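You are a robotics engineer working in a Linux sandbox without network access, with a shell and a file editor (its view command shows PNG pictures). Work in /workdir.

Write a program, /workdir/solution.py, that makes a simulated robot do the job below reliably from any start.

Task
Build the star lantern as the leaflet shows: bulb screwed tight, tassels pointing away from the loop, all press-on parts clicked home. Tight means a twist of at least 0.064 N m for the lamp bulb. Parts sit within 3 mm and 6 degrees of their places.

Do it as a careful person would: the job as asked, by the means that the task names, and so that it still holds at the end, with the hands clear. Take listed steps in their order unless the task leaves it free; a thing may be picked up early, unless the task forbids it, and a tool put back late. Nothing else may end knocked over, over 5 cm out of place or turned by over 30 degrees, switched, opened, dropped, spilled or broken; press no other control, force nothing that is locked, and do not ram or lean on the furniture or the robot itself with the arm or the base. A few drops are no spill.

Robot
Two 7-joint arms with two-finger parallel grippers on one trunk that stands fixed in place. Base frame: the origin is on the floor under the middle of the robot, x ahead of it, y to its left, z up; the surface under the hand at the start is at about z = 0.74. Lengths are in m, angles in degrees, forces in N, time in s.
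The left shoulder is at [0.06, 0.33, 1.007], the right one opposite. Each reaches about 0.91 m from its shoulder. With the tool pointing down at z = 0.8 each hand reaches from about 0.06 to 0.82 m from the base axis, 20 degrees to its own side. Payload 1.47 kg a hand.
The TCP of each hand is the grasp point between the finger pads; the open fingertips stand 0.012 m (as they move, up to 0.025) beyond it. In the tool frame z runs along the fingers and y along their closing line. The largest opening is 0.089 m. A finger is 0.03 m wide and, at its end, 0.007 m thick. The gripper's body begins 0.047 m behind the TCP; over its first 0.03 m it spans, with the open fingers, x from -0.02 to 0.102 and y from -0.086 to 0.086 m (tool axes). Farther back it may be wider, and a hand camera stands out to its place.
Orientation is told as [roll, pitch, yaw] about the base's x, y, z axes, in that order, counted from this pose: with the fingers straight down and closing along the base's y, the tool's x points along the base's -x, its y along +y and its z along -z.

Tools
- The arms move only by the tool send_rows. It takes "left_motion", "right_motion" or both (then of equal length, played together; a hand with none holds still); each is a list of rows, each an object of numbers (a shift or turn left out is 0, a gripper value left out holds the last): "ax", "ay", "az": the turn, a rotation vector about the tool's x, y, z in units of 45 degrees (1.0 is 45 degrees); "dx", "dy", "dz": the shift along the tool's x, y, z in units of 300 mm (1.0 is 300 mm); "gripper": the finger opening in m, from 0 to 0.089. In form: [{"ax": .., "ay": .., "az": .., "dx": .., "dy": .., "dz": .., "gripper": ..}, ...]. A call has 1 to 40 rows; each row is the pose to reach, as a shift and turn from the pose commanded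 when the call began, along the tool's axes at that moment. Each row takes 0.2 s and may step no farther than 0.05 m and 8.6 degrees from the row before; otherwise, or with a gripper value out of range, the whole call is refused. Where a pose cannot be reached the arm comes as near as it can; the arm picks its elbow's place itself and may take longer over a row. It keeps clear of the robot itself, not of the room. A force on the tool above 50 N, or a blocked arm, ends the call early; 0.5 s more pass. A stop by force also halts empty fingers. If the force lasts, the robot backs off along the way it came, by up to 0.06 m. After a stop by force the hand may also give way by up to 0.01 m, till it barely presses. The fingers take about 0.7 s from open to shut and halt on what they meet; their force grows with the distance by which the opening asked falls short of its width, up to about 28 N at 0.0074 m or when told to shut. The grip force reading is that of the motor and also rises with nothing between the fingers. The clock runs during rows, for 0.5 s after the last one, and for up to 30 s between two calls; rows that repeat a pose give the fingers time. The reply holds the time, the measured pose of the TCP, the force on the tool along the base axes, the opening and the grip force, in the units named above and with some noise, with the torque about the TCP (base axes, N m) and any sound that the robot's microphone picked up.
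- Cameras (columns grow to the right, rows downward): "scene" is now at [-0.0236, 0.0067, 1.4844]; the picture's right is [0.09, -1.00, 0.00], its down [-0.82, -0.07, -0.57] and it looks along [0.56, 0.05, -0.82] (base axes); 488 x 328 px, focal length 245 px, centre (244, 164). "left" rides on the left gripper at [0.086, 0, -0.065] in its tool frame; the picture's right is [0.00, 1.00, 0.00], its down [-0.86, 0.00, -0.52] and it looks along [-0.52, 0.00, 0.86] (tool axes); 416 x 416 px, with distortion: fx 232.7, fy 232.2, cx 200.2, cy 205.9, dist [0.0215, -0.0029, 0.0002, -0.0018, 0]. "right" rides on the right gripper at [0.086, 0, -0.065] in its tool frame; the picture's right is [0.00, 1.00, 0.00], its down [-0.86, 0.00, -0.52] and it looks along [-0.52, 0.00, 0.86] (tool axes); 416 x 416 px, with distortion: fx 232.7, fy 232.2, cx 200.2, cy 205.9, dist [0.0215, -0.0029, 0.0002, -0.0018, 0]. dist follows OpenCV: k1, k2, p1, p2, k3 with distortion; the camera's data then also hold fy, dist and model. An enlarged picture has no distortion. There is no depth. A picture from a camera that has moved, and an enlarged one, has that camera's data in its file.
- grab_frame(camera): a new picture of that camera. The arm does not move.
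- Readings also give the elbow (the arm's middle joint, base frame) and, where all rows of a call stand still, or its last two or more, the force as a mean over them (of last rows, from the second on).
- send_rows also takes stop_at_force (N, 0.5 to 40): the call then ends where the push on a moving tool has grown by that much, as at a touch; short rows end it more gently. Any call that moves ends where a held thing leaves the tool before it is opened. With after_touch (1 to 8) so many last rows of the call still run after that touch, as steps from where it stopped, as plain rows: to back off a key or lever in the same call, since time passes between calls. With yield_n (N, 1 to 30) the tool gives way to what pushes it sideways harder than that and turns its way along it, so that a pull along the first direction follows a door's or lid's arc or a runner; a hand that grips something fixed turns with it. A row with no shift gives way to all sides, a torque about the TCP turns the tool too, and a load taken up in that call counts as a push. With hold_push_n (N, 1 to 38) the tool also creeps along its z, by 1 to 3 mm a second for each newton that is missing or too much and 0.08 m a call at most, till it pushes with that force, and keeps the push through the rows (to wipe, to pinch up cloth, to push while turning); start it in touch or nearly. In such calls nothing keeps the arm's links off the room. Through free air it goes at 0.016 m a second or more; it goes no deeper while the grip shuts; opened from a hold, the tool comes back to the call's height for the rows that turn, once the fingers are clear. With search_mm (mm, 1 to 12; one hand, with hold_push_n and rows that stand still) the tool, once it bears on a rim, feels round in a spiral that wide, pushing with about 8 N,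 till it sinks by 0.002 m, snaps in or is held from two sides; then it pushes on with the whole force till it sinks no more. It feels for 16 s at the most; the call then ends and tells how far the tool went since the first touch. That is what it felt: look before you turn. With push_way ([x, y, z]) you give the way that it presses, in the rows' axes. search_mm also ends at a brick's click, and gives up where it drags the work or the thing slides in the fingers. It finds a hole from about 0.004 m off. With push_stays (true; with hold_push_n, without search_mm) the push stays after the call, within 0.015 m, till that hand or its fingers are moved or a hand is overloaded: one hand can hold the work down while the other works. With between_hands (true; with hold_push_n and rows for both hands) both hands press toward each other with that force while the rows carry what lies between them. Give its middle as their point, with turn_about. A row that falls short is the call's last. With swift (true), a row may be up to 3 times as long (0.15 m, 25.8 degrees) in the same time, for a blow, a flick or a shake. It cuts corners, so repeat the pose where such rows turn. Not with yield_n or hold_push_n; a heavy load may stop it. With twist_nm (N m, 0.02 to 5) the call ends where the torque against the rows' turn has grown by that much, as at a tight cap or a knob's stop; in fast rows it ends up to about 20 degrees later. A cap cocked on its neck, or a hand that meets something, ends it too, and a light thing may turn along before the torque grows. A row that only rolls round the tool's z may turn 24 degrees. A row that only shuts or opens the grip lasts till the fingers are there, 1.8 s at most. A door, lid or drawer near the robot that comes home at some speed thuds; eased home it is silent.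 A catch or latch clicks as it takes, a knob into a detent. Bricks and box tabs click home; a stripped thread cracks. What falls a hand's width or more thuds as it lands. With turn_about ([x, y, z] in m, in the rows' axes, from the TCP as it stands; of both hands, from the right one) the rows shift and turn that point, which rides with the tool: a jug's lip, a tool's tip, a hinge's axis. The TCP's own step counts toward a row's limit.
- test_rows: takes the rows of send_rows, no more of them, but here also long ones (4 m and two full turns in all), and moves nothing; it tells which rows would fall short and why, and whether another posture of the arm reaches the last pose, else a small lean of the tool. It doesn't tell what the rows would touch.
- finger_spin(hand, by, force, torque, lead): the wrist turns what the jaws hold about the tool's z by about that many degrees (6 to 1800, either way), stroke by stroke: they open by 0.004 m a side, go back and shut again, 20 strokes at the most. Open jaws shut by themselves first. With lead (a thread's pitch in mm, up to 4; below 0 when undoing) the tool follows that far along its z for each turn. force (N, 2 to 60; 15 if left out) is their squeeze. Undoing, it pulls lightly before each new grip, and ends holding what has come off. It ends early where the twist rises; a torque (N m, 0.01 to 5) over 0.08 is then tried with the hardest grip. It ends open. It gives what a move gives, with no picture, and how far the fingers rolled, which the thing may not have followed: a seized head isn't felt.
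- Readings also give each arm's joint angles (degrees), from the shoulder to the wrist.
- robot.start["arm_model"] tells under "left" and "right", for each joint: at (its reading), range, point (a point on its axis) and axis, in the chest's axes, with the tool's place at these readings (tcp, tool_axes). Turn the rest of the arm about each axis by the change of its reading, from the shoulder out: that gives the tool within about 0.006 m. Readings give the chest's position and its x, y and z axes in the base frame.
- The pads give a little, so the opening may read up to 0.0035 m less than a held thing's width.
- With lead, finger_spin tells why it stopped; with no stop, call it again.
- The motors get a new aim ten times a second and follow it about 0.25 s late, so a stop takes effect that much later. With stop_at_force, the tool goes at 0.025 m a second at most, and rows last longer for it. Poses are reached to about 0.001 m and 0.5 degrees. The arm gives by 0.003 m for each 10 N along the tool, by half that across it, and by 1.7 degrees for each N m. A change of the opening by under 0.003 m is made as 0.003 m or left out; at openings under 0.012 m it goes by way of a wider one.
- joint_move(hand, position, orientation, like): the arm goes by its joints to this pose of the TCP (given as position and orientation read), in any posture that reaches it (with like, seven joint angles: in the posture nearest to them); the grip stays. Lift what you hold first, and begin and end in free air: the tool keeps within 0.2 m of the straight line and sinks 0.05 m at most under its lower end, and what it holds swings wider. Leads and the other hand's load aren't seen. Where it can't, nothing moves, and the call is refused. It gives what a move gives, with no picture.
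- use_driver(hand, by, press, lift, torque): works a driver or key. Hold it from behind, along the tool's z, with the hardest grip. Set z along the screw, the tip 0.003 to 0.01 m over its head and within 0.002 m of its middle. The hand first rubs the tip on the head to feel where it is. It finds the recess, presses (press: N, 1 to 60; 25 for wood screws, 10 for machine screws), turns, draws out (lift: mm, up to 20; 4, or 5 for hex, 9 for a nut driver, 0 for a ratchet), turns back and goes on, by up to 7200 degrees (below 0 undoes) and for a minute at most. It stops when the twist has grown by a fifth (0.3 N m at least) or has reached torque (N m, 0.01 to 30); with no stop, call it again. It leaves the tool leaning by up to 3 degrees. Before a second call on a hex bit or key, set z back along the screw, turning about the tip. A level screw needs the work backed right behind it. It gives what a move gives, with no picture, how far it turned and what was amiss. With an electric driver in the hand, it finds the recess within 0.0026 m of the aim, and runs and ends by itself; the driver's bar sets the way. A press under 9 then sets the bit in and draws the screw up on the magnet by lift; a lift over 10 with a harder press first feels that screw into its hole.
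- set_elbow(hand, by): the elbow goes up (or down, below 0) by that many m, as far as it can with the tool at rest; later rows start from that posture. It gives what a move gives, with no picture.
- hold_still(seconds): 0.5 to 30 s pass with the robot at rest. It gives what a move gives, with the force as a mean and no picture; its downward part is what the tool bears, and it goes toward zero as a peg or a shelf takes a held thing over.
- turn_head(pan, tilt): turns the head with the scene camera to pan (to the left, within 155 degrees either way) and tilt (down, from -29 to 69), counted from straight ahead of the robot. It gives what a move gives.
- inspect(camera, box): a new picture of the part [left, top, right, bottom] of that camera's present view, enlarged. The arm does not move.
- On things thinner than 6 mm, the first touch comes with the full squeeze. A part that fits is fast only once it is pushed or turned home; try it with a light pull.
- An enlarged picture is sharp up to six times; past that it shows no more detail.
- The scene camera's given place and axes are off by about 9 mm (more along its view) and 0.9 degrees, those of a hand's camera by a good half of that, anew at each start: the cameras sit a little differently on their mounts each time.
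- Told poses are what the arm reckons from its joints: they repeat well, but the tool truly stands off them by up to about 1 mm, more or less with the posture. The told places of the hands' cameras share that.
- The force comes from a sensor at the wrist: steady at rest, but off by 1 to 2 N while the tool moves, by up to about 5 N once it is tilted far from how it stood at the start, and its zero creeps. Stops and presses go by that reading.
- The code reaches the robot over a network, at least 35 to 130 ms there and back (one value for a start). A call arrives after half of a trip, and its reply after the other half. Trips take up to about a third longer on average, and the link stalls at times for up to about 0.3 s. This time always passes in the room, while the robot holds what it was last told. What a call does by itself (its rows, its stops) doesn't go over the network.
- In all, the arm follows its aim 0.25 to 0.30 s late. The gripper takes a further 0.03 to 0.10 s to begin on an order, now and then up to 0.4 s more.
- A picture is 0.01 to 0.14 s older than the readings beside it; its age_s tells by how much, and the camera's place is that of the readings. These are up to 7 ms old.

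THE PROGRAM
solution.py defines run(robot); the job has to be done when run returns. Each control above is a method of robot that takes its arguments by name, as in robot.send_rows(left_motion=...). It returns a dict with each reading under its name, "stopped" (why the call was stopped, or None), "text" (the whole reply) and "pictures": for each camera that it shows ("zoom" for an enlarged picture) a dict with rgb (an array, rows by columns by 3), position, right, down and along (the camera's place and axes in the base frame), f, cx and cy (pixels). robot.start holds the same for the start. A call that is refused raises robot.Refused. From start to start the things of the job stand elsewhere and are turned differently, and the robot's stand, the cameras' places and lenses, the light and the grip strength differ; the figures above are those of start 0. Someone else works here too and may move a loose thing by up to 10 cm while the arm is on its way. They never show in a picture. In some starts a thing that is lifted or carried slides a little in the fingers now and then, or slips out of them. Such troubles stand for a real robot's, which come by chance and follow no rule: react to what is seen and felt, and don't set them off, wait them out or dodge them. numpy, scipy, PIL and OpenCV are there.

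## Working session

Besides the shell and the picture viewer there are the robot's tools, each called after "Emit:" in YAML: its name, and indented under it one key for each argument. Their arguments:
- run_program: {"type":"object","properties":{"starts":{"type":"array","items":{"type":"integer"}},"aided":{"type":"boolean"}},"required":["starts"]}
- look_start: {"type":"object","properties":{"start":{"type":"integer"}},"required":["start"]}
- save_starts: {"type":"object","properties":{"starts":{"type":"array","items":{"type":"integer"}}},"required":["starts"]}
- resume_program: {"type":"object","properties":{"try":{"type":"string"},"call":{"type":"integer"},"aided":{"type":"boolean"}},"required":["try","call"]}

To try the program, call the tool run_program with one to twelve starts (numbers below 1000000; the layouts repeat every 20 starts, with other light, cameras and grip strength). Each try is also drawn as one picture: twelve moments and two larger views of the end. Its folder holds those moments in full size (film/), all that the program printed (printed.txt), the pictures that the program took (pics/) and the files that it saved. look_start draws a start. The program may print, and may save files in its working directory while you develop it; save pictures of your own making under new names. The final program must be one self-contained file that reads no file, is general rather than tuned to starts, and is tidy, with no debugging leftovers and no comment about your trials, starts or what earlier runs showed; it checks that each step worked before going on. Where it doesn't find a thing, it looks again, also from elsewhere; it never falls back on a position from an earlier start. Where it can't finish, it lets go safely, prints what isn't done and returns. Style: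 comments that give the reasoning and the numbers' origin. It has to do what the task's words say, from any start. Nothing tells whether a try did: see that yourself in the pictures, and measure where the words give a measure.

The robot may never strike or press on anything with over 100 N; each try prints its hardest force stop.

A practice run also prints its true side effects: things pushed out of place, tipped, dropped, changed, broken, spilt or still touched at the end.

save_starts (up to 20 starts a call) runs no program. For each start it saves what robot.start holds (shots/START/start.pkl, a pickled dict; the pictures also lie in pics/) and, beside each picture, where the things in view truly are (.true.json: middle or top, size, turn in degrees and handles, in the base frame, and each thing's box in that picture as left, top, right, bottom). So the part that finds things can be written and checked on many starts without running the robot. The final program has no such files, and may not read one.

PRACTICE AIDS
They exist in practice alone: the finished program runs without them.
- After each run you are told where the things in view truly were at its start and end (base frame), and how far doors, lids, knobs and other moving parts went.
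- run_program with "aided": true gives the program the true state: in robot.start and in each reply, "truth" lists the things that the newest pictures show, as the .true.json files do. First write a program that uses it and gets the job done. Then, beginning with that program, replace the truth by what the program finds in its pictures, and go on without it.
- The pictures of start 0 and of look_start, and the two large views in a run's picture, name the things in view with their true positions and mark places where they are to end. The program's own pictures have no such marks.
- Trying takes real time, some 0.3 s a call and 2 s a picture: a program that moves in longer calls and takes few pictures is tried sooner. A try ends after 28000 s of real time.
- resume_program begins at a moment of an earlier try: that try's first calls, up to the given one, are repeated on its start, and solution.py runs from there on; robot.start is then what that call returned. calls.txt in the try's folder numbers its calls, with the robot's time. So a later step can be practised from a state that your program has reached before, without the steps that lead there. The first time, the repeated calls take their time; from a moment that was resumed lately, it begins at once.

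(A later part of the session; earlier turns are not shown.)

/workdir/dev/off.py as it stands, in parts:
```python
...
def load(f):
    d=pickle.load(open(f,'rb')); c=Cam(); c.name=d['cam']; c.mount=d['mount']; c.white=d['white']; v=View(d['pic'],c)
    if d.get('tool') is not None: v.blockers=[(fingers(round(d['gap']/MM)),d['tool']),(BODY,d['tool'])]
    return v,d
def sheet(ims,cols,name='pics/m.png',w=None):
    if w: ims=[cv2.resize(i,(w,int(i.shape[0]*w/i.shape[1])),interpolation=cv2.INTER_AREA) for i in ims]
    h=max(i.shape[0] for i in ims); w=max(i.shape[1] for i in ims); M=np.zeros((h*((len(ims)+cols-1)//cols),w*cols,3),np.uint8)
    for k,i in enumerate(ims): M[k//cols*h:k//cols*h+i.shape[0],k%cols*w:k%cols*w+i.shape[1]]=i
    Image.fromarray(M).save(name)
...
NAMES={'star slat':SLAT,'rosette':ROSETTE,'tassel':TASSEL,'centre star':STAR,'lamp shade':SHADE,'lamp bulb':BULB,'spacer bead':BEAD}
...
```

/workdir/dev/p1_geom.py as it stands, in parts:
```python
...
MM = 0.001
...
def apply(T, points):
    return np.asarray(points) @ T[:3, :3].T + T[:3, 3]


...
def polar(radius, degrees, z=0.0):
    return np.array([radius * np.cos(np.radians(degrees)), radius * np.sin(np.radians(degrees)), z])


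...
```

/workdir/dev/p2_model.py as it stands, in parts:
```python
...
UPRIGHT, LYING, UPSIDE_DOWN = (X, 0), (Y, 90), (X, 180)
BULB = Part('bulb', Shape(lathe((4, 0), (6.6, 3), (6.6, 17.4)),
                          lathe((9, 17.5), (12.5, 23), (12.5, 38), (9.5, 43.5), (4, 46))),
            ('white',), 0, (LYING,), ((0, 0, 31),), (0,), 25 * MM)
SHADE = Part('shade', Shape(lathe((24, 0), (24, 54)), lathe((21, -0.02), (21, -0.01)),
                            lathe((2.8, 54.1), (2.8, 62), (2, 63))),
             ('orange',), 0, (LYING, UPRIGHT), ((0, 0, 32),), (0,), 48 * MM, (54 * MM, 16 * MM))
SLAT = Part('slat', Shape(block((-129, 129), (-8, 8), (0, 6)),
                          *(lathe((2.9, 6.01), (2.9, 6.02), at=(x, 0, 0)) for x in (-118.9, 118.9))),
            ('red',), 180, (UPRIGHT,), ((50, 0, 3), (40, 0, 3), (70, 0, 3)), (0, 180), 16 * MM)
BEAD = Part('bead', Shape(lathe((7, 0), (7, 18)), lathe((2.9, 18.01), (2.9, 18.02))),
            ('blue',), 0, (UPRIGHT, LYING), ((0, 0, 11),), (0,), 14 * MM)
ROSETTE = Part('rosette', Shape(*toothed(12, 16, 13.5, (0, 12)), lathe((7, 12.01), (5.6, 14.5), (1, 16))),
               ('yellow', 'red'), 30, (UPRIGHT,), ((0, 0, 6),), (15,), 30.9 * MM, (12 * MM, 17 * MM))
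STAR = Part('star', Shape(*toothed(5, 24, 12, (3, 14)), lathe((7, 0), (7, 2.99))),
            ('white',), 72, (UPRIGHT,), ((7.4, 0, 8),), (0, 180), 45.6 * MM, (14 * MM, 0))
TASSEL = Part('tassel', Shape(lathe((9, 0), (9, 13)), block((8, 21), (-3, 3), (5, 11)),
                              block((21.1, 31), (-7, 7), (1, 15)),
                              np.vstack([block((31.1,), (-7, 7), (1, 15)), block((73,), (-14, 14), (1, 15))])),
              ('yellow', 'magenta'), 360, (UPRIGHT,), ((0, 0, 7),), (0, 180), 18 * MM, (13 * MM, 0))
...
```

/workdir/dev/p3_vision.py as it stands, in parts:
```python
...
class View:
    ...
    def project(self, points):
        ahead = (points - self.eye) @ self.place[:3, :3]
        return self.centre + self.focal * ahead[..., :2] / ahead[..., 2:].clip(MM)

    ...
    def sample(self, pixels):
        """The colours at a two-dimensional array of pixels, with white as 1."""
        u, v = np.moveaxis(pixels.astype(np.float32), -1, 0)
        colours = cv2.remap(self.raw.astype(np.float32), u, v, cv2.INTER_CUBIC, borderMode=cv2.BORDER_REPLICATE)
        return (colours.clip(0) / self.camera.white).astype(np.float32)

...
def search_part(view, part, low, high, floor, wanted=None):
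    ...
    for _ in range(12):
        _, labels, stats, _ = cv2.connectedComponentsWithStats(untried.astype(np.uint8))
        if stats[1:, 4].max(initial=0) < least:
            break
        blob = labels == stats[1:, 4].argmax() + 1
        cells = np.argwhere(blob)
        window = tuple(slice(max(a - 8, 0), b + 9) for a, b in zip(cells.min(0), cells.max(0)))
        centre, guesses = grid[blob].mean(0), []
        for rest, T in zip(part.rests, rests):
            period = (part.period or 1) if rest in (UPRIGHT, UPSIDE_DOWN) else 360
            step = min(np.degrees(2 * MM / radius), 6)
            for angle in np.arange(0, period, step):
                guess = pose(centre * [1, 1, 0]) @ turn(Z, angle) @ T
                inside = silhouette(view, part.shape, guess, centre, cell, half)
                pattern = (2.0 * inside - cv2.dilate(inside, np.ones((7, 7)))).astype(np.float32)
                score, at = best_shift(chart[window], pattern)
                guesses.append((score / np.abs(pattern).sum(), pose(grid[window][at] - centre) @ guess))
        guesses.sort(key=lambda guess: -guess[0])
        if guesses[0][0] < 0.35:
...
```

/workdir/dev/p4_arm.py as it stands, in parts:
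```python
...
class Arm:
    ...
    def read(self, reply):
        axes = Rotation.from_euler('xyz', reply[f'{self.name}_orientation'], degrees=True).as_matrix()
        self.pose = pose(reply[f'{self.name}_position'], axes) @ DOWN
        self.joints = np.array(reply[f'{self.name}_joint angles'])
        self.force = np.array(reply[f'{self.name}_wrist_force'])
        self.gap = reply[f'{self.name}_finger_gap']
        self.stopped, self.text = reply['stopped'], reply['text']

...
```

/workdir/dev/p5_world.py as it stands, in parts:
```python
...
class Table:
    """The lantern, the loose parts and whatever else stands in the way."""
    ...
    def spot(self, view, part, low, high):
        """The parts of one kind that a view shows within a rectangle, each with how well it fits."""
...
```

```bash
cd /workdir && cat dev/p4_arm.py dev/p5_world.py dev/p6_job.py
```

```text
# ---------------------------------------------------------------------------------------------
# Moving

class Chain:
    """An arm's kinematics, from the model that the robot gives."""

    def __init__(self, model, chest):
        self.zero, self.limits = np.array(model['at']), np.array(model['range'])
        self.points = apply(chest, model['point'])
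        self.axes = np.array(model['axis']) @ chest[:3, :3].T
        self.axes /= norm(self.axes, axis=1, keepdims=True)
        self.tool = chest @ pose(model['tcp'], Rotation.from_matrix(np.array(model['tool_axes']).T).as_matrix())
        self.cross = np.array([np.cross(np.eye(3), axis) for axis in self.axes])

    def forward(self, joints):
        """The tool's pose and its Jacobian, with a radian counted as 0.2 m."""
        angles = np.radians(joints - self.zero)[:, None, None]
        turns = np.eye(3) + np.sin(angles) * self.cross + (1 - np.cos(angles)) * self.cross @ self.cross
        R, t = np.eye(3), np.zeros(3)
        points, axes = np.empty((2, 7, 3))
        for k in range(7):
            points[k], axes[k] = R @ self.points[k] + t, R @ self.axes[k]
            R = R @ turns[k]
            t = points[k] - R @ self.points[k]
        T = pose(t, R) @ self.tool
        return T, np.c_[np.cross(axes, T[:3, 3] - points), 0.2 * axes].T

    def inverse(self, T, joints):
        """The joint angles for T near the given ones, or None. The third, the elbow's swivel, stays."""
        joints, free = np.array(joints, float), [0, 1, 3, 4, 5, 6]
        for _ in range(25):
            now, jacobian = self.forward(joints)
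            miss = np.r_[(T - now)[:3, 3], 0.2 * Rotation.from_matrix(T[:3, :3] @ now[:3, :3].T).as_rotvec()]
            if norm(miss) < 0.2 * MM:
                return (joints + 180) % 360 - 180
            J = jacobian[:, free]
            change = np.degrees(np.linalg.solve(J.T @ J + 1e-5 * np.eye(6), J.T @ miss))
            joints[free] += change * min(1, 25 / np.abs(change).max())
        return None

    def strain(self, joints):
        """0 for an easy posture, rising toward joint limits and singular postures, where rows fail."""
        if joints is None:
            return np.inf
        room = np.minimum(joints - self.limits[:, 0], self.limits[:, 1] - joints).min()
        agility = np.linalg.svd(self.forward(joints)[1], compute_uv=False)[-1]
        if room < 6 or agility < 0.03:
            return np.inf
        return max(0, 1 - room / 25) * 3 + max(0, 1 - agility / 0.075) * 5

    def posture(self, *poses):
        """The easiest elbow-up posture that reaches all poses in turn: its strain, and the first's angles."""
        wrists = [apply(T, -0.247 * Z) - self.points[0] for T in poses]  # the wrist is 0.247 m behind the TCP
        best = np.inf, None
        if max(map(norm, wrists)) > 0.76:
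            return best
        for swivel in (0, 25, -25, 50, -50, 75, -75):
            if best[0] <= abs(swivel) / 50:
                break
            seed = np.array([np.sign(self.axes[0, 2]) * heading(wrists[0]) - swivel, 0, swivel, 130, 0, 50, 0])
            seed[6] = min(range(-180, 180, 60), key=lambda a: apart(self.forward(np.r_[seed[:6], a])[0], poses[0])[1])
            first = self.inverse(poses[0], seed)
            strain = self.strain(first)
            for T in poses[1:]:
                if strain < best[0]:
                    joints = self.inverse(T, first)
                    strain = max(strain, self.strain(joints))
                    if strain < np.inf and np.abs(joints - first).max() > 60:
                        strain = np.inf
            if strain + abs(swivel) / 50 < best[0]:
                best = strain + abs(swivel) / 50, first
        return best


class Arm:
    """One arm. Rows count from the pose last commanded, not the one reached, so that is kept as aim."""

    def __init__(self, robot, name):
        self.robot, self.name, self.camera = robot, name, Camera(robot, name)
        chest = pose(robot.start['chest position'], np.array(robot.start['chest axes']).T)
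        self.chain = Chain(robot.start['arm_model'][name], chest)
        self.shoulder = self.chain.points[0]
        self.read(robot.start)
        self.aim = self.pose
        self.lens = inv(self.pose) @ self.camera.whole.told
        self.held = None  # (part, its pose in tool axes)

    def read(self, reply):
        axes = Rotation.from_euler('xyz', reply[f'{self.name}_orientation'], degrees=True).as_matrix()
        self.pose = pose(reply[f'{self.name}_position'], axes) @ DOWN
        self.joints = np.array(reply[f'{self.name}_joint angles'])
        self.force = np.array(reply[f'{self.name}_wrist_force'])
        self.gap = reply[f'{self.name}_finger_gap']
        self.stopped, self.text = reply['stopped'], reply['text']

    def send(self, poses, gap=None, **options):
        rows = []
        for T in poses:
            change = inv(self.aim) @ T
            numbers = np.r_[change[:3, 3] / 0.3, Rotation.from_matrix(change[:3, :3]).as_rotvec(degrees=True) / 45]
            rows.append(dict(zip(('dx', 'dy', 'dz', 'ax', 'ay', 'az'), numbers.tolist())))
            if gap is not None:
                rows[-1]['gripper'] = float(gap)
        self.read(self.robot.send_rows(**{f'{self.name}_motion': rows}, **options))
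        self.aim = poses[-1]

    def slide(self, T, step=0.02, gap=None, **options):
        """Goes straight to T in rows of step. Returns False if it ended short of it."""
        start = self.aim
        distance, angle = apart(start, T)
        count = int(np.clip(np.ceil(max(distance / step, angle / 5)), 1, 40))
        way = (T - start)[:3, 3]
        rotation = Rotation.from_matrix(start[:3, :3].T @ T[:3, :3]).as_rotvec()
        self.send([pose(way * t) @ start @ nudge(np.r_[0, 0, 0, rotation * t])
                   for t in np.arange(1, count + 1) / count], gap, **options)
        if self.stopped:  # the aim is left on the line, about where the tool got to
            share = (self.pose - start)[:3, 3] @ way / max(distance ** 2, 1e-9)
            self.aim = pose(way * share) @ start @ nudge(np.r_[0, 0, 0, rotation * np.clip(share, 0, 1)])
        if apart(self.aim, self.pose)[0] > 15 * MM or 'out of reach' in self.text:
            self.aim = self.pose
            raise Trouble(f'the {self.name} arm could not follow')
        return not self.stopped

    def swing(self, T, joints):
        """Goes to T by the joints."""
        angles = Rotation.from_matrix((T @ DOWN)[:3, :3]).as_euler('xyz', degrees=True)
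        try:
            self.read(self.robot.joint_move(hand=self.name, position=T[:3, 3].tolist(),
                                            orientation=angles.tolist(), like=joints.tolist()))
        except self.robot.Refused as refusal:
            raise Trouble(f'the {self.name} arm found no way') from refusal
        self.aim = T if apart(T, self.pose)[0] < 3 * MM else self.pose
        if self.aim is not T:
            raise Trouble(f'the {self.name} arm was stopped on its way: {self.stopped}')

    def set_gap(self, gap):
        self.send([self.aim], np.clip(gap, 0, 0.089))

    def look(self, points=None):
        """A picture from the hand's camera: whole, or enlarged round the points."""
        place = self.pose @ self.lens @ self.camera.mount
        view = self.camera.look() if points is None else self.camera.zoom(points, place)
        view.blockers = [(fingers(round(self.gap / MM)), self.pose), (BODY, self.pose)]
        return view


# ---------------------------------------------------------------------------------------------
# What is where

@dataclass(eq=False)
class Thing:
    part: Part
    pose: np.ndarray

    @property
    def cloud(self):
        return apply(self.pose, self.part.shape.cloud)

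    @property
    def middle(self):
        return self.cloud.mean(0)


class Table:
    """The lantern, the loose parts and whatever else stands in the way."""

    def __init__(self, arms):
        self.height, self.lantern = TABLE, None
        self.fitted, self.loose = [], []
        self.leaflet = self.clutter = np.empty((0, 3))
        # Each arm stands on a column of about 0.07 m radius under its shoulder.
        self.columns = np.array([arm.shoulder + polar(0.075, a, z) for arm in arms
                                 for a in range(0, 360, 10) for z in np.arange(-0.27, 0.08, 0.015)])

    def assembly(self):
        return [(FITTINGS, self.lantern)] + [(step.part.shape, self.lantern @ step.seat) for step in self.fitted]

    def obstacles(self, without=None):
        clouds = [self.columns, self.leaflet, self.clutter] + [t.cloud for t in self.loose if t is not without]
        if self.lantern is not None:
            clouds += [apply(T, shape.cloud) for shape, T in self.assembly() + [(RIM, self.lantern)]]
        return np.vstack(clouds)

    def clearance(self, T, gap, points, held=None):
        """The room round a hand at T. What lies below the fingertips is left to the caller."""
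        hand = fingers(round(gap / MM))
        local = apply(inv(T), points)
        beside = (points[:, 2] > apply(T, hand.corners)[:, 2].min()) & (norm(local, axis=1) < 0.14)
        room = min(hand.distance(local[beside]),
                   BULK.distance(local[norm(local + 0.15 * Z, axis=1) < 0.25]) - 5 * MM,
                   apply(T, BULK.corners)[:, 2].min() - self.height - FACE - 5 * MM)
        if held:
            part, G = held
            room = min(room, part.shape.distance(apply(inv(G), local[norm(local, axis=1) < 0.25])))
        return room

    def track_lantern(self, view, guess=None, play=(2, 2, 1, 0.2, 0.2, 1)):
        """The lantern's pose in a view that shows it within a few millimetres of the guess, or None."""
        guess = self.lantern if guess is None else guess
        others = view.blockers
        view.blockers = others + [(shape, guess @ inv(self.lantern) @ T) for shape, T in self.assembly()]
        T, found = fit(view, PRINT, guess, play, reach=2 * max(play[:2]) * MM)
        view.blockers = others
        return T if found > 0.55 else None

    def find_lantern(self, view, play):
        """The lantern's pose wherever the view shows it, or None."""
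        T = search_lantern(view, (0.15, -0.45), (0.9, 0.45), self.height + FACE)
        if T is None:
            return None
        if self.lantern is None:
            self.lantern = T
        T = self.track_lantern(view, T, play)
        if T is None:
            return None
        # The print repeats every 72 degrees; the posts, collars, pegs and slats don't.
        models = [(FITTINGS, np.eye(4))] + [(SLAT.shape, step.seat) for step in self.fitted if step.part is SLAT]
        return max((T @ turn(Z, 72 * k) for k in range(5)),
                   key=lambda U: sum(fit(view, shape, U @ seat, [0.01] * 6, reach=0)[1] for shape, seat in models))

    def balance(self, view, lantern):
        """Takes the camera's colour cast from the white halves of the printed star's points."""
        spots = apply(lantern, [polar(r * MM, 72 * k + a) for k in range(5) for r, a in WHITE_SPOTS])
        view.camera.white = view.camera.white * np.median(view.sample(view.project(spots[view.sees(spots)])[None])[0], axis=0)

    def find_leaflet(self, view):
        """Marks the leaflet as a wall that rises from the first white behind the lantern."""
        centre = self.lantern[:3, 3]
        grid = level_grid(centre + [DISC + 0.025, -0.4, 0], centre + [0.42, 0.4, 0], self.height, 4 * MM)
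        white = cv2.morphologyEx((view.chart(('white',), grid) > 0).astype(np.uint8), cv2.MORPH_CLOSE, np.ones((9, 9)))
        count, labels, stats, _ = cv2.connectedComponentsWithStats(white)
        if count > 1:
            sheet = labels == stats[1:, 4].argmax() + 1
            columns = np.flatnonzero(sheet.any(0))
            foot = grid[sheet.argmax(0)[columns], columns]
        else:
            foot = grid[0]
        self.leaflet = np.array([spot + [0.1 * z, 0, z] for spot in foot[::3] for z in np.arange(0, 0.3, 0.012)])

    def on_lantern(self, points):
        return norm((points - self.lantern[:3, 3])[..., :2], axis=-1) < DISC

    def spot(self, view, part, low, high):
        """The parts of one kind that a view shows within a rectangle, each with how well it fits."""
        floors = (RACK, 0) if part is SLAT else (MM,)  # the mat is 2 mm thick
        play = (3, 3, 8, 5, 5, 3) if part is SLAT else (2, 2, 1.5, 1.5, 1.5, 6)
        found = []
        for floor in floors:
            for _, likely in search_part(view, part, low, high, self.height + floor, lambda grid: ~self.on_lantern(grid)):
                T, score = max((fit(view, part.shape, T, play) for T in likely), key=lambda result: result[1])
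                found.append((score, Thing(part, T)))
        kept = []
        for score, thing in sorted(found, key=lambda result: -result[0]):
            if all(norm((thing.middle - other.middle)[1::-1] * [1, 0.3 if part is SLAT else 1]) > 12 * MM for _, other in kept):
                kept.append((score, thing))
        return kept


WHITE_SPOTS = [(50, -12), (65, -7), (80, -4), (45, -20)]
RACK = 14 * MM


# ---------------------------------------------------------------------------------------------
# The job

class Job:
    def __init__(self, robot):
        self.robot = robot
        self.arms = self.left, self.right = Arm(robot, 'left'), Arm(robot, 'right')
        self.table = Table(self.arms)
        self.scene = Camera(robot, 'scene')
        self.parked = set()

    # ----- getting about

    def way_is_clear(self, arm, start, end, points):
        """Whether the hand, and what it holds, passes everything as the joints turn evenly."""
        count = int(np.abs(end - start).max() / 4) + 3
        path = [arm.chain.forward(joints)[0] for joints in np.linspace(start, end, count)]
        places = np.array([T[:3, 3] for T in path])
        if norm(places - np.linspace(places[0], places[-1], count), axis=1).max() > 0.18:
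            return False  # joint_move would take another way than this one

        def room(T):
            lowest = apply(T, fingers(round(arm.gap / MM)).corners)[:, 2].min()
            if arm.held:
                lowest = min(lowest, apply(T @ arm.held[1], arm.held[0].shape.corners)[:, 2].min())
            return min(self.table.clearance(T, arm.gap, points, arm.held), lowest - self.table.height - 0.03,
                       fingers(round(arm.gap / MM)).distance(apply(inv(T), points)))

        needed = min(0.02, room(path[0]) - 2 * MM, room(path[-1]) - 2 * MM)
        return all(room(T) > needed for T in path[1:-1])

    def travel(self, arm, T, joints):
        """Takes the hand to T in that posture: straight if it can, else higher up or nearer the robot."""
        self.parked.discard(arm)
        points = self.table.obstacles()
        for up, back in ((0, 0), (0.04, 0), (0.1, 0), (0.1, 0.1), (0.2, 0.15), (0.2, 0.25)):
            legs = []
            for U, near in ((arm.aim, arm.joints), (T, joints)):
                out = (U[:3, 3] - arm.shoulder) * [1, 1, 0]
                U = pose(up * Z - out / norm(out) * np.clip(norm(out) - 0.35, 0, back)) @ U
                legs.append((U, arm.chain.inverse(U, near)))
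            legs = [leg for leg in legs if up and arm.chain.strain(leg[1]) < np.inf] + [(T, joints)]
            for pieces in (1, 2, 3):
                way, start = [], arm.joints
                for U, end in legs:
                    share = pieces if np.abs(end - start).max() > 45 else 1
                    way += [(arm.chain.forward(q)[0], q) for q in np.linspace(start, end, share + 1)[1:-1]] + [(U, end)]
                    start = end
                postures = [arm.joints] + [q for _, q in way]
                if all(self.way_is_clear(arm, a, b, points) for a, b in itertools.pairwise(postures)):
                    for U, q in way:
                        arm.swing(U, q)
                    return
        raise Trouble(f'no clear way for the {arm.name} arm')

    def choose(self, arm, options, start=None):
        """The cheapest of (cost, poses) options, with the posture's strain and the way there added."""
        start = arm.joints if start is None else start
        best = np.inf, None, None
        for cost, poses in sorted(options, key=lambda option: option[0]):
            if cost >= best[0]:
                break
            strain, joints = arm.chain.posture(*poses)
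            if joints is not None and cost + strain + np.abs(joints - start).max() / 200 < best[0]:
                best = cost + strain + np.abs(joints - start).max() / 200, poses, joints
        return best

    def visit(self, arm, poses):
        """Takes the hand to the easiest of the poses."""
        points = self.table.obstacles()
        _, chosen, joints = self.choose(arm, [(0, [T]) for T in poses if self.table.clearance(T, arm.gap, points) > 0.02])
        if chosen is None:
            raise Trouble(f'out of the {arm.name} arm\'s reach')
        self.travel(arm, chosen[0], joints)

    def park(self, arm):
        """Beside its own shoulder a hand is out of the other's way and out of the head's view."""
        if arm not in self.parked:
            spot = [0.15, 1.85 * arm.shoulder[1], self.table.height + 0.26]
            self.visit(arm, [pose(spot) @ turn(Z, a) @ DOWN for a in range(0, 360, 45)])
            self.parked.add(arm)

    def use(self, arm):
        self.park(self.left if arm is self.right else self.right)

    def facing(self, arm, target, distance, yaw, tilt=0):
        """The tool's pose in which its camera looks at the target from that distance."""
        T = turn(Z, yaw) @ turn(Y, tilt) @ DOWN
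        return pose(target - apply(T @ arm.lens, distance * Z)) @ T

    # ----- learning the scene

    def scene_view(self, low, high):
        corners = block((low[0], high[0]), (low[1], high[1]), (self.table.height,)) / MM
        return self.scene.zoom(corners, self.scene.whole.place)

    def calibrate(self, arm):
        """Finds how the hand's camera sits on its mount: from all sides it must show the same lantern."""
        self.use(arm)
        table, sightings = self.table, []
        centre = table.lantern[:3, 3]
        outward = heading(centre - arm.shoulder)
        for yaw, tilt in ((60, 0), (120, 30), (180, 0), (240, 30), (300, 0), (90, -15), (270, -15)):
            try:
                self.visit(arm, [self.facing(arm, centre, 0.26, outward + yaw, tilt)])
            except Trouble:
                continue
            view = arm.look()
            T = table.find_lantern(view, (4, 4, 8, 1, 1, 2))
            if T is not None:
                sightings.append((view, T))
            if len(sightings) == 5:
                break
        if len(sightings) < 3:
            raise Trouble('the lantern was not seen from enough sides')
        # Each view tells the lantern's turn by itself; the one that most of them agree on holds.
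        view, first = min(sightings, key=lambda a: sum(apart(a[1], b[1])[1] for b in sightings))
        marks = PRINT.star[::2]
        seen = [apply(inv(view.place) @ min((T @ turn(Z, 72 * k) for k in range(5)), key=lambda U: apart(U, first)[1]), marks)
                for view, T in sightings]

        def lantern(x):
            return pose(x[6:9]) @ turn(Z, x[9])

        def misses(x):
            rows = [apply(view.told @ nudge(x[:6]), points) - apply(lantern(x), marks)
                    for (view, _), points in zip(sightings, seen)]
            return np.r_[np.ravel(rows), x[8] - table.height - FACE] / MM

        x = least_squares(misses, np.r_[np.zeros(6), first[:3, 3], heading(first[:, 0])], loss='soft_l1', x_scale='jac').x
        arm.camera.mount, table.lantern = nudge(x[:6]), lantern(x)
        table.balance(view, table.lantern)

    def prepare(self):
        table = self.table
        for arm in self.arms:
            self.park(arm)
        self.robot.turn_head(pan=0, tilt=55)
        self.scene.look()
        T = table.find_lantern(self.scene_view((0.25, -0.35), (0.85, 0.35)), (5, 5, 10, 1, 1, 2))
        if T is None:
            raise Trouble('the lantern was not found')
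        table.lantern = T
        view = self.scene_view(T[:3, 3] - [0.2, 0.3, 0], T[:3, 3] + [0.42, 0.3, 0])
        table.balance(view, T)
        table.find_leaflet(view)
        for arm in self.arms:
            self.calibrate(arm)
```

```bash
cd /workdir && cat dev/hook.py dev/e1.py dev/off.py dev/t.py dev/build.py; ls runs runs/022_start0
```

```text
# ======================= dev harness =======================
import pickle, time
from PIL import Image
np.set_printoptions(precision=4, suppress=True, linewidth=200)
class Spy:
    def __init__(s, r, n=0): s._r=r; s.n=n; s.start=r.start; s.Refused=r.Refused; s.truth={}; s.clock=0; s.last=None
    def __getattr__(s, name):
        f=getattr(s._r,name)
        def g(**kw):
            s.n+=1; rep=f(**kw); s.last=rep; s.clock=rep.get('clock',s.clock)
            if 'truth' in rep and name in('inspect','grab_frame'): s.truth=rep['truth']
            if name=='inspect':
                p=rep['pictures']['zoom']; s.pic=(s.n,kw['camera'],p)
            return rep
        return g
def log(*a): print(f'[{SPY.n} {SPY.clock:.0f}s]',*a)
def six(T): return np.r_[T[:3,3]/MM, Rotation.from_matrix(T[:3,:3]).as_euler('xyz',degrees=True)].round(2)
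def draw(view, items, sc=2):
    im = cv2.resize(view.raw, None, fx=sc, fy=sc, interpolation=cv2.INTER_CUBIC)
    for shape, T in items:
        P, _ = shape.outline(apply(inv(T), view.eye)); P=apply(T,P)
        for u, v in view.project(P[view.sees(P)]):
            cv2.circle(im, (int(((u + .5) * sc - .5) * 16), int(((v + .5) * sc - .5) * 16)), 12, (0, 255, 255), -1, cv2.LINE_AA, 4)
    return im
def dump(view,name,**extra):
    pickle.dump(dict(pic=SPY.pic[2],n=SPY.pic[0],cam=view.camera.name,mount=view.camera.mount,white=view.camera.white,truth=SPY.truth,**extra),open(name+'.pkl','wb'))
def run(robot):
    global SPY
    SPY=Spy(robot); t0=time.time()
    of=Table.find_lantern
    def fl(self,view,play):
        T=of(self,view,play); log('lantern',view.camera.name,None if T is None else six(T)); dump(view,f'L{SPY.n}',T=T); return T
    Table.find_lantern=fl
    job=Job(SPY); job.prepare(); t=job.table
    for a in job.arms: log(a.name,six(a.camera.mount),a.camera.white)
    log('lantern',six(t.lantern),'leaflet',t.leaflet.min(0),t.leaflet.max(0),job.scene.white, time.time()-t0)
    job.park(job.right)
    for k,(lo,hi) in enumerate([((0.25,0.1),(0.85,0.65)),((0.2,-0.3),(0.85,0.3)),((0.2,-0.68),(0.85,-0.1))]):
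        v=job.scene_view(lo,hi); dump(v,f'S{k}',lantern=t.lantern)
    robot.grab_frame(camera='scene'); truth=robot.grab_frame(camera='scene')['truth']; pickle.dump(truth,open('truth.pkl','wb'))
    rng=np.random.default_rng(int(t.lantern[0,3]*1e6)); seen=[]
    for th in truth:
        n=th['name']
        if n=='lantern back': log(th); continue
        if n=='rosette' and seen.count(n)>=2: continue
        if n=='star slat' and th['tilt']==0 and th['centre'][2]==0.757 and seen.count(n)>=1: continue
        seen.append(n); arm=job.left if n=='star slat' else job.right; job.use(arm); c=np.array(th['centre'])
        for rep in range(3 if n=='tassel' else 1):
            a0=th['yaw'] if n=='star slat' else rng.uniform(0,360)
            try:
                R=[turn(Z,a0+a)@turn(Y,tl)@DOWN for a in ((0,180) if n=='star slat' else (0,60)) for tl in (0,)]
                job.visit(arm,[pose(c+0.09*Z-(0.05*r[:3,0] if n=='star slat' else 0))@r for r in R])
            except Trouble as e: log(n,e); continue
            r=0.15 if n=='star slat' else 0.05
            v=arm.look(c+block((-r,r),(-r,r),(0,))/MM); dump(v,f'P{SPY.n}',th=th,tool=arm.pose,gap=arm.gap,lantern=t.lantern)
    log('end',time.time()-t0)
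import glob,pickle,time,sys
exec(''.join(open(f).read() for f in sorted(glob.glob('/workdir/dev/p[0-9]_*.py')))); exec(open('/workdir/dev/hook.py').read())
class Cam: pass
def load(f):
    d=pickle.load(open(f,'rb')); c=Cam(); c.name=d['cam']; c.mount=d['mount']; c.white=d['white']; v=View(d['pic'],c)
    if d.get('tool') is not None: v.blockers=[(fingers(round(d['gap']/MM)),d['tool']),(BODY,d['tool'])]
    return v,d
def sheet(ims,cols,name='pics/m.png',w=None):
    if w: ims=[cv2.resize(i,(w,int(i.shape[0]*w/i.shape[1])),interpolation=cv2.INTER_AREA) for i in ims]
    h=max(i.shape[0] for i in ims); w=max(i.shape[1] for i in ims); M=np.zeros((h*((len(ims)+cols-1)//cols),w*cols,3),np.uint8)
    for k,i in enumerate(ims): M[k//cols*h:k//cols*h+i.shape[0],k%cols*w:k%cols*w+i.shape[1]]=i
    Image.fromarray(M).save(name)
def label(im,t): im=im.copy(); cv2.putText(im,t,(4,16),0,0.5,(0,0,0),3); cv2.putText(im,t,(4,16),0,0.5,(255,255,255),1); return im
NAMES={'star slat':SLAT,'rosette':ROSETTE,'tassel':TASSEL,'centre star':STAR,'lamp shade':SHADE,'lamp bulb':BULB,'spacer bead':BEAD}
PAL={'red':(255,0,0),'orange':(255,140,0),'yellow':(255,255,0),'green':(0,200,0),'blue':(0,80,255),'magenta':(255,0,255),'white':(255,255,255),'brown':(110,60,20)}
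exec(open('dev/off.py').read())
class A: shoulder=np.zeros(3)
ims=[]
for s in range(10):
  out=[]
  for f in sorted(glob.glob(f'runs/022_start{s}/P*.pkl')):
    v,d=load(f); th=d['th']; part=NAMES[th['name']]; t=Table([A]); t.lantern=d['lantern']; c=np.array(th['centre']); r=0.16 if part is SLAT else 0.07
    t0=time.time(); res=t.spot(v,part,c-r,c+r); dt=time.time()-t0
    if not res: out.append(f'{part.name} NONE'); ims.append(label(draw(v,[],1),f)); continue
    C=part.shape.corners; mid=(C.min(0)+C.max(0))/2
    sc,th2=min(res,key=lambda x:norm(apply(x[1].pose,mid)-c)); e=(apply(th2.pose,mid)-c)/MM
    tilt=np.degrees(np.arccos(th2.pose[2,2]))
    out.append(f'{part.name[:4]} {sc:.2f} [{e[0]:.1f} {e[1]:.1f} {e[2]:.1f}] t{tilt:.0f}/{th["tilt"]}')
    if sc<0.62 and part is not TASSEL or (part is TASSEL and s==2): ims.append(label(draw(v,[(part.shape,th2.pose)],1),f'{s} {sc:.2f}'))
  print(s,'; '.join(out))
print(len(ims)); sheet(ims[:20],5,w=350)
import sys,glob
src=''.join(open(f).read() for f in sorted(glob.glob('/workdir/dev/p[0-9]_*.py')))
for h in sys.argv[1:]: src+='\n\n'+open(f'/workdir/dev/{h}.py').read()
open('/workdir/solution.py','w').write(src)
runs:
002_start0
003_start0
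005_start0
006_start0
007_start3
007_start7
007_start9
008_start0
009_start0
010_start0
011_start0
012_start0
013_start0
014_start0
015_start0
016_start0
017_start0
018_start0
019_start0
020_start0
021_start0
022_start0
022_start1
022_start2
022_start3
022_start4
022_start5
022_start6
022_start7
022_start8
022_start9

runs/022_start0:
L11.pkl
L13.pkl
L15.pkl
L17.pkl
L19.pkl
L23.pkl
L25.pkl
L27.pkl
L29.pkl
L31.pkl
L8.pkl
P38.pkl
P42.pkl
P44.pkl
P46.pkl
P48.pkl
P50.pkl
P52.pkl
P54.pkl
P56.pkl
P58.pkl
S0.pkl
S1.pkl
S2.pkl
calls.txt
film
film.png
pics
printed.txt
solution.py
truth.pkl
```

View /workdir/start0/pics/000_scene.png

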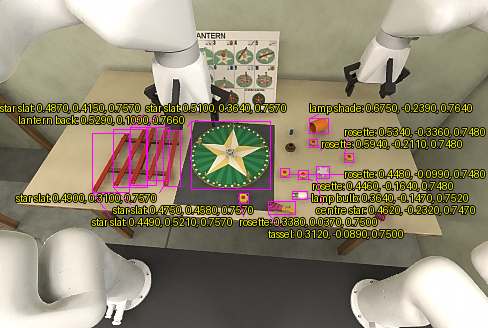

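```bash
cd /workdir && python - <<'EOF'
s=open('dev/p3_vision.py').read()
s=s.replace("""        for rest, T in zip(part.rests, rests):
            period = (part.period or 1) if rest in (UPRIGHT, UPSIDE_DOWN) else 360
""","""        for T in rests:
            period = (part.period or 1) if abs(T[2, 2]) > 0.9 else 360
""")
open('dev/p3_vision.py','w').write(s)
EOF
time python dev/t.py
```

```text
0 slat 0.93 [0.4 -0.0 -5.3] t2/0; bead 0.80 [-1.4 0.5 0.8] t0/0; rose 0.87 [-1.2 1.1 1.3] t1/0; rose 0.84 [-1.3 1.5 -0.5] t1/0; bulb 0.85 [-0.6 -0.4 2.0] t89/90; shad 0.78 [-1.6 0.1 0.6] t92/90; star 0.91 [1.7 -0.4 -1.1] t0/0; tass 0.42 [-0.4 0.2 -0.7] t1/3; tass 0.48 [-0.1 -0.3 -1.6] t1/3; tass 0.54 [-0.1 0.3 -1.4] t2/3
1 slat 0.92 [31.1 54.4 -4.0] t1/0; slat 0.98 [-0.4 0.5 -2.4] t4/5; bead 0.89 [1.2 0.4 0.1] t0/0; rose 0.86 [0.9 -0.4 1.4] t1/0; rosette NONE; bulb NONE; shade NONE; star 0.82 [1.6 0.3 -0.9] t0/0; tass 0.46 [1.7 0.1 0.2] t2/0; tass 0.49 [1.4 -0.9 0.9] t1/0; tass 0.44 [2.3 -0.2 -0.2] t1/0
2 slat 0.90 [74.7 0.9 -5.1] t1/0; rose 0.94 [0.9 -0.6 1.7] t1/0; bulb 0.76 [1.4 0.3 1.5] t90/90; shad 0.81 [1.9 0.0 0.5] t91/90; star 0.88 [5.7 -0.3 -0.6] t1/0; tass 0.51 [1.5 -0.1 0.3] t1/0; tass 0.66 [1.7 -1.3 -1.0] t1/0; tass 0.68 [1.1 -1.5 -0.5] t1/0
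3 slat 0.91 [5.0 44.1 -8.4] t12/0; slat 0.94 [8.0 -1.7 -9.4] t2/41; bead 0.89 [-0.6 0.2 0.5] t1/0; rosette NONE; rose 0.79 [-0.9 -0.3 0.0] t0/0; bulb 0.61 [0.5 -0.6 1.1] t89/90; shad 0.65 [-0.1 0.2 0.1] t88/90; star 0.25 [-5.2 0.4 1.2] t0/0; tass 0.55 [0.7 -0.1 0.5] t1/0; tass 0.44 [0.7 -0.5 -1.4] t2/0; tass 0.54 [-2.3 4.1 -0.5] t1/0
4 slat 0.90 [76.5 8.6 -7.3] t1/0; bead 0.87 [0.2 -0.8 -0.4] t0/0; rose 0.86 [-0.1 -1.5 -0.1] t1/0; rose 0.81 [0.7 0.2 -0.3] t0/0; bulb 0.58 [16.4 -0.5 0.7] t91/90; shad 0.33 [2.7 2.1 2.0] t90/90; star 0.34 [0.8 -0.5 0.8] t0/0; tass 0.44 [0.3 -2.3 -0.1] t1/0; tass 0.38 [2.2 -0.4 -0.6] t1/0; tass 0.52 [0.0 -3.0 -0.7] t1/0
5 slat 0.92 [60.7 -2.9 -5.8] t4/4; slat 0.93 [68.5 3.6 -2.0] t0/0; bead 0.92 [0.5 -0.8 0.5] t0/0; rose 0.87 [0.7 -1.6 -0.0] t1/0; rose 0.88 [1.9 0.6 0.3] t1/0; bulb 0.32 [-3.0 -0.2 1.6] t90/90; shad 0.82 [-4.6 -6.1 -0.0] t91/90; star 0.84 [0.8 2.3 -1.6] t1/0; tass 0.41 [2.2 0.2 -0.8] t1/0; tass 0.57 [2.9 -1.5 0.1] t1/0; tass 0.62 [1.4 -0.0 -0.9] t1/0
6 slat 0.93 [30.9 -2.2 -3.3] t4/4; bead 0.89 [-0.8 -0.9 0.4] t0/0; rose 0.89 [-0.5 0.0 0.9] t1/0; bulb 0.36 [-8.4 -14.9 1.2] t90/90; shad 0.73 [-1.3 -0.5 0.8] t88/90; star 0.82 [2.9 2.4 -0.6] t1/0; tass 0.37 [0.6 -2.5 -0.5] t0/0; tass 0.54 [0.1 -2.2 0.7] t1/0; tass 0.55 [0.8 -5.3 -1.7] t0/0
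7 slat 0.97 [-1.4 1.2 -1.8] t0/0; slat 0.96 [1.1 0.4 -3.2] t2/0; bead 0.88 [0.1 1.6 0.5] t0/0; rosette NONE; rosette NONE; bulb 0.81 [0.2 1.9 1.9] t91/90; star 0.20 [2.4 2.5 1.1] t0/0; tass 0.53 [0.4 -1.3 -0.1] t0/0; tass 0.50 [0.6 -2.9 -1.2] t1/0; tass 0.52 [0.5 -2.1 -0.0] t1/0
8 slat 0.90 [31.5 -0.5 -4.3] t4/5; slat 0.97 [-1.7 1.1 -3.6] t1/0; bead 0.94 [1.3 1.7 0.6] t0/0; rose 0.92 [1.4 -0.1 0.4] t1/0; rose 0.91 [1.3 1.1 1.1] t1/0; shad 0.83 [2.2 0.3 0.7] t92/90; star 0.85 [3.1 4.8 -1.2] t0/0; tass 0.54 [-0.2 -2.8 -1.4] t1/0; tass 0.41 [0.7 0.3 -0.8] t1/0; tass 0.52 [-0.0 0.6 -0.6] t0/0
9 slat 0.92 [70.9 -3.9 -5.2] t1/0; slat 0.95 [39.5 -100.1 -1.2] t3/90; bead 0.91 [0.1 -1.6 1.0] t0/0; rose 0.85 [0.7 -0.2 0.7] t1/0; rosette NONE; bulb 0.49 [-0.7 -0.9 -0.2] t90/90; shad 0.74 [-7.6 -5.4 1.3] t89/90; tass 0.56 [-1.2 0.7 -2.4] t1/0; tass 0.60 [1.5 -2.4 -1.5] t0/0; tass 0.55 [-1.4 -4.3 -1.7] t1/0
19
real	0m51.940s
user	0m55.583s
sys	0m0.336s
```

View /workdir/pics/m.png

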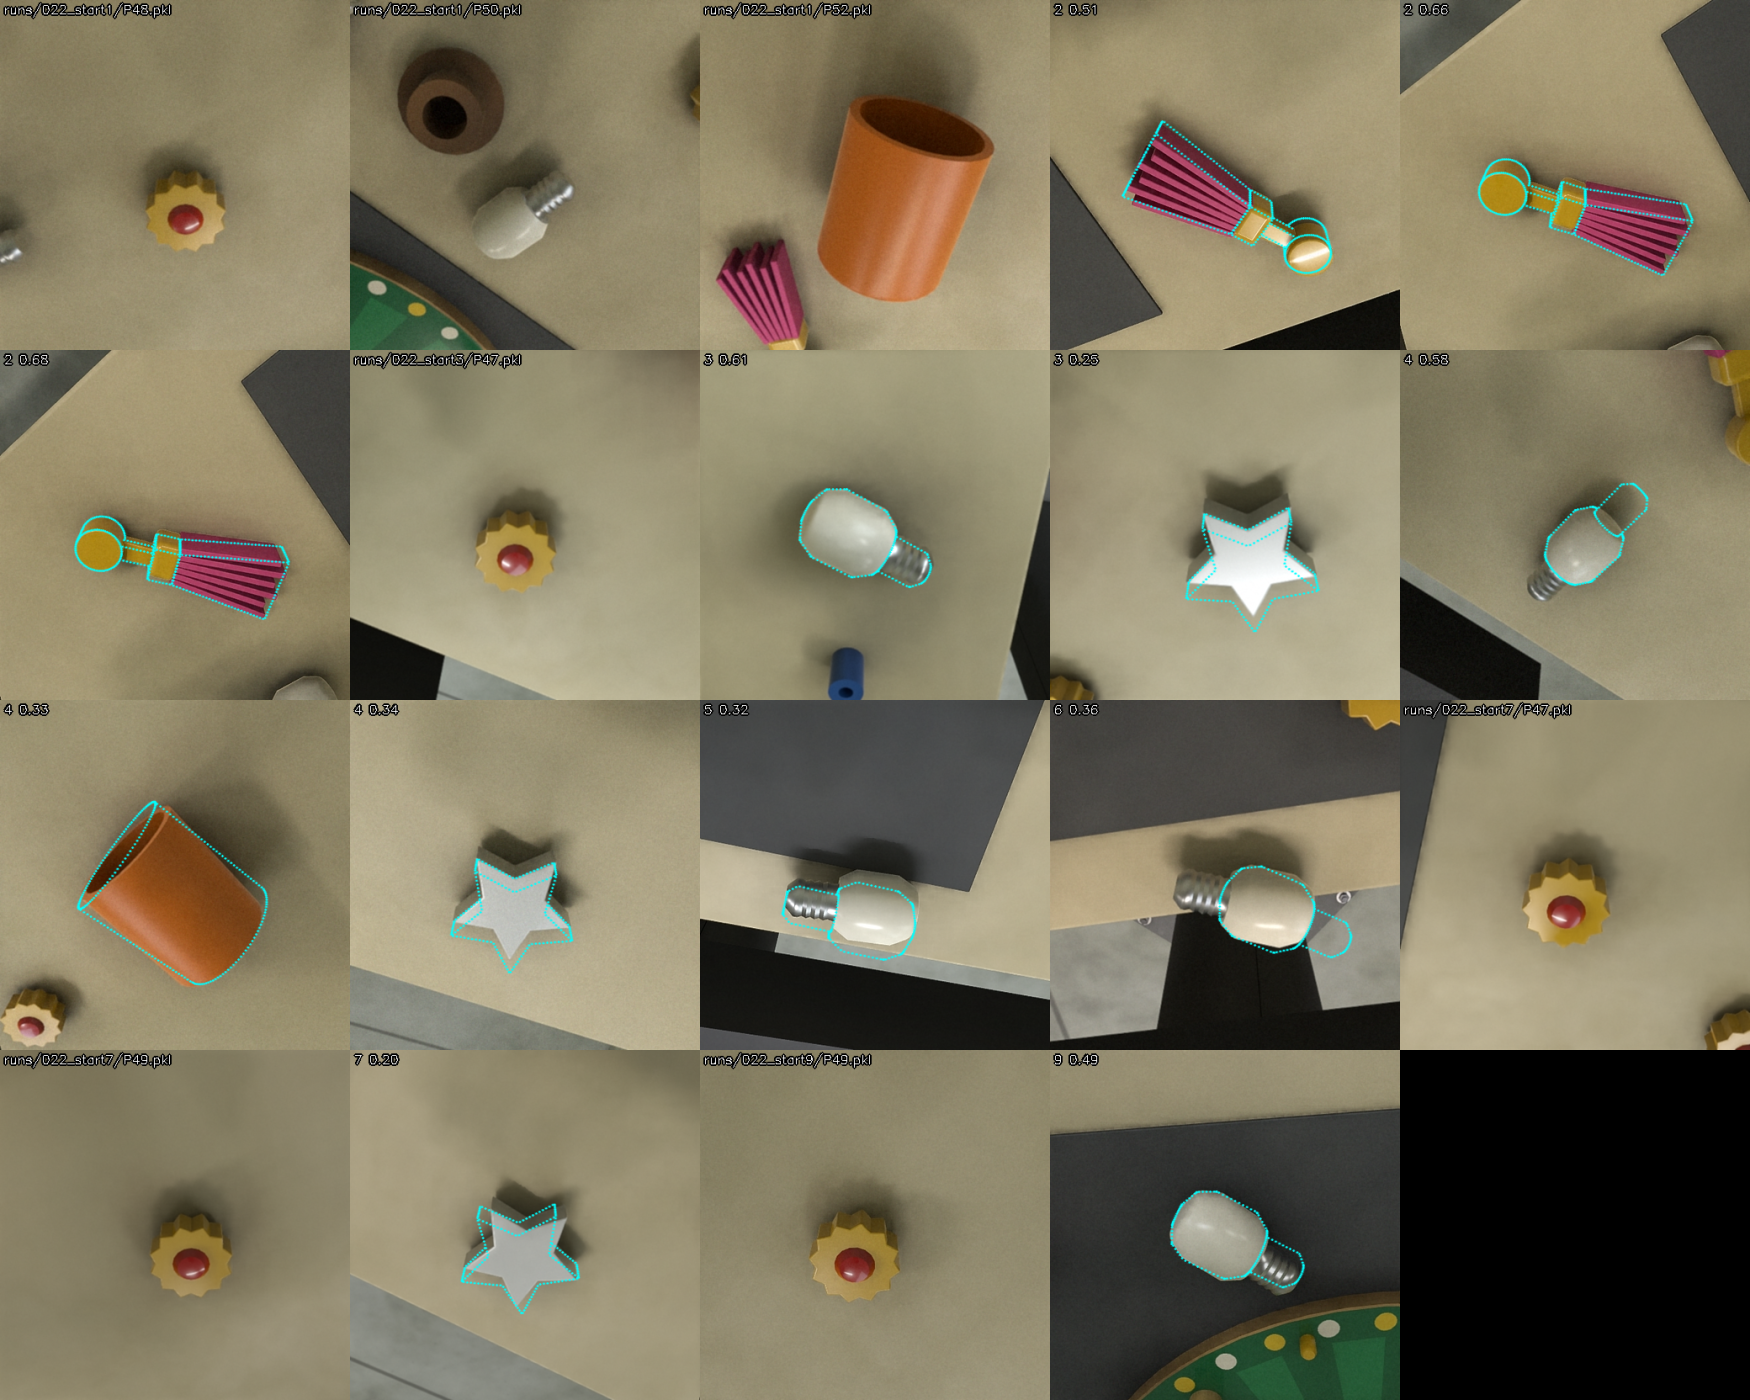

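```bash
cd /workdir && cat > dev/t2.py <<'EOF'
exec(open('dev/off.py').read())
for s in range(10):
  out=[]
  for f in sorted(glob.glob(f'runs/022_start{s}/P*.pkl')):
    v,d=load(f); th=d['th']; part=NAMES[th['name']]; c=np.array(th['centre'])
    if part is TASSEL or part is SLAT: continue
    def hsv(P): return cv2.cvtColor(v.sample(v.project(P)[None]),cv2.COLOR_RGB2HSV)[0]
    ring=np.array([polar(0.045,a)+c*[1,1,0]+[0,0,0.74] for a in range(0,360,10)])
    r={ROSETTE:0.011,SHADE:0.012,BULB:0.004,STAR:0.008,BEAD:0.005}[part]; z={ROSETTE:0.004,SHADE:0.005,BULB:0,STAR:0.007,BEAD:0.009}[part]
    on=np.array([polar(r,a,z)+c for a in range(0,360,10)])
    a=np.median(hsv(ring),0); b=np.median(hsv(on),0)
    out.append(f'{part.name[:4]} {b[0]:.0f},{b[1]:.2f},{b[2]:.2f} / {a[0]:.0f},{a[1]:.2f},{a[2]:.2f}')
  print(s,d['white'].round(),' | '.join(out))
EOF
python dev/t2.py; python -c "
import pickle;d=pickle.load(open('/workdir/runs/022_start0/P42.pkl','rb'));print(d['pic']['rgb'].shape,d['pic']['f']);d=pickle.load(open('/workdir/runs/022_start0/S1.pkl','rb'));print(d['pic']['rgb'].shape,d['pic']['f'])"
```

```text
0 [188. 180. 153.] bead 220,0.69,0.71 / 43,0.15,0.80 | rose 45,0.76,0.98 / 227,0.11,0.45 | rose 45,0.78,0.86 / 42,0.14,0.72 | bulb 203,0.02,0.90 / 43,0.13,0.88 | shad 26,0.78,1.01 / 37,0.19,0.67 | star 223,0.11,1.01 / 45,0.15,0.83
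1 [197. 190. 166.] bead 222,0.59,0.66 / 47,0.15,0.77 | rose 45,0.71,0.84 / 205,0.11,0.37 | rose 42,0.50,0.87 / 48,0.14,0.76 | bulb 199,0.04,0.75 / 47,0.15,0.71 | shad 21,0.58,0.93 / 41,0.21,0.77 | star 220,0.10,0.88 / 46,0.15,0.75
2 [193. 183. 155.] rose 47,0.83,0.89 / 214,0.12,0.41 | bulb 201,0.03,0.90 / 46,0.12,0.82 | shad 25,0.78,0.77 / 39,0.20,0.67 | star 219,0.14,0.97 / 49,0.12,0.75
3 [187. 186. 166.] bead 220,0.64,0.61 / 47,0.14,0.78 | rose 43,0.52,0.95 / 45,0.12,0.88 | rose 45,0.77,0.86 / 45,0.14,0.82 | bulb 220,0.06,1.08 / 47,0.15,0.78 | shad 25,0.73,0.94 / 39,0.17,0.84 | star 230,0.12,1.38 / 41,0.11,0.92
4 [213. 208. 183.] bead 219,0.72,0.62 / 219,0.12,0.30 | rose 45,0.69,0.80 / 42,0.15,0.73 | rose 45,0.76,0.80 / 43,0.15,0.71 | bulb 227,0.03,0.83 / 46,0.12,0.69 | shad 25,0.78,0.68 / 36,0.19,0.67 | star 227,0.12,1.03 / 41,0.09,0.85
5 [206. 203. 185.] bead 220,0.68,0.64 / 45,0.16,0.71 | rose 45,0.77,0.84 / 43,0.14,0.84 | rose 45,0.80,0.72 / 44,0.15,0.64 | bulb 215,0.02,0.92 / 123,0.11,0.43 | shad 25,0.74,0.76 / 40,0.18,0.69 | star 225,0.11,1.03 / 45,0.14,0.79
6 [202. 190. 165.] bead 220,0.65,0.64 / 49,0.12,0.79 | rose 45,0.77,0.93 / 214,0.11,0.45 | bulb 88,0.03,0.82 / 207,0.11,0.42 | shad 27,0.79,0.84 / 41,0.18,0.71 | star 221,0.13,1.00 / 49,0.10,0.82
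7 [194. 188. 167.] bead 221,0.64,0.66 / 48,0.14,0.72 | rose 45,0.61,0.89 / 47,0.12,0.83 | rose 44,0.56,0.77 / 49,0.14,0.68 | bulb 55,0.06,0.71 / 48,0.14,0.71 | star 222,0.12,0.99 / 46,0.11,0.84
8 [199. 185. 156.] bead 220,0.68,0.69 / 45,0.15,0.86 | rose 46,0.82,0.79 / 46,0.15,0.70 | rose 46,0.78,0.93 / 220,0.11,0.36 | shad 26,0.80,0.72 / 39,0.18,0.71 | star 224,0.11,1.01 / 45,0.14,0.84
9 [205. 203. 181.] bead 223,0.51,0.73 / 43,0.14,0.73 | rose 46,0.80,0.77 / 44,0.17,0.71 | rose 42,0.53,0.78 / 45,0.14,0.70 | bulb 211,0.01,0.80 / 207,0.12,0.29 | shad 25,0.77,0.79 / 39,0.20,0.68
(416, 416, 3) 633.3
(328, 488, 3) 553.6
```

```bash
cd /workdir && cat > dev/t2.py <<'EOF'
exec(open('dev/off.py').read())
class A: shoulder=np.zeros(3)
ims=[]
for s,k in ((2,1),(2,0),(7,0),(9,1)):
    fs=[f for f in sorted(glob.glob(f'runs/022_start{s}/P*.pkl')) if pickle.load(open(f,'rb'))['th']['name']=='tassel']
    v,d=load(fs[k]); th=d['th']; t=Table([A]); t.lantern=d['lantern']; c=np.array(th['centre']); r=0.07
    if not ims: print(th)
    sc,th2=min(t.spot(v,TASSEL,c-r,c+r),key=lambda x:norm(x[1].middle-c))
    T=th2.pose; print(apply(inv(T),v.eye).round(3))
    # rectify on z=14
    x,y=np.mgrid[-15:80:0.1,-22:22:0.1]; g=apply(T,np.dstack([x,y,x*0+13])*MM)
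    im=(v.sample(v.project(g))*v.camera.white).clip(0,255).astype(np.uint8).transpose(1,0,2)[::-1].copy()
    for X_ in range(-10,80,10): cv2.line(im,(int((X_+15)*10),0),(int((X_+15)*10),12),(0,255,255),1); cv2.putText(im,str(X_),(int((X_+15)*10)-8,26),0,0.4,(0,255,255))
    for Y_ in range(-20,21,5): cv2.line(im,(935,int((22-Y_)*10)),(950,int((22-Y_)*10)),(0,255,255),1); cv2.putText(im,str(Y_),(905,int((22-Y_)*10)+4),0,0.4,(0,255,255))
    ims.append(im)
sheet(ims,2)
EOF
python dev/t2.py
```

```text
{'name': 'tassel', 'centre': [0.292, -0.172, 0.749], 'size': [0.028, 0.082, 0.019], 'yaw': 126.0, 'tilt': 0, 'foot_top_z': [0.74, 0.759]}
[0.003 0.083 0.167]
[ 0.074 -0.076  0.167]
[0.101 0.067 0.169]
[-0.001  0.081  0.161]
```

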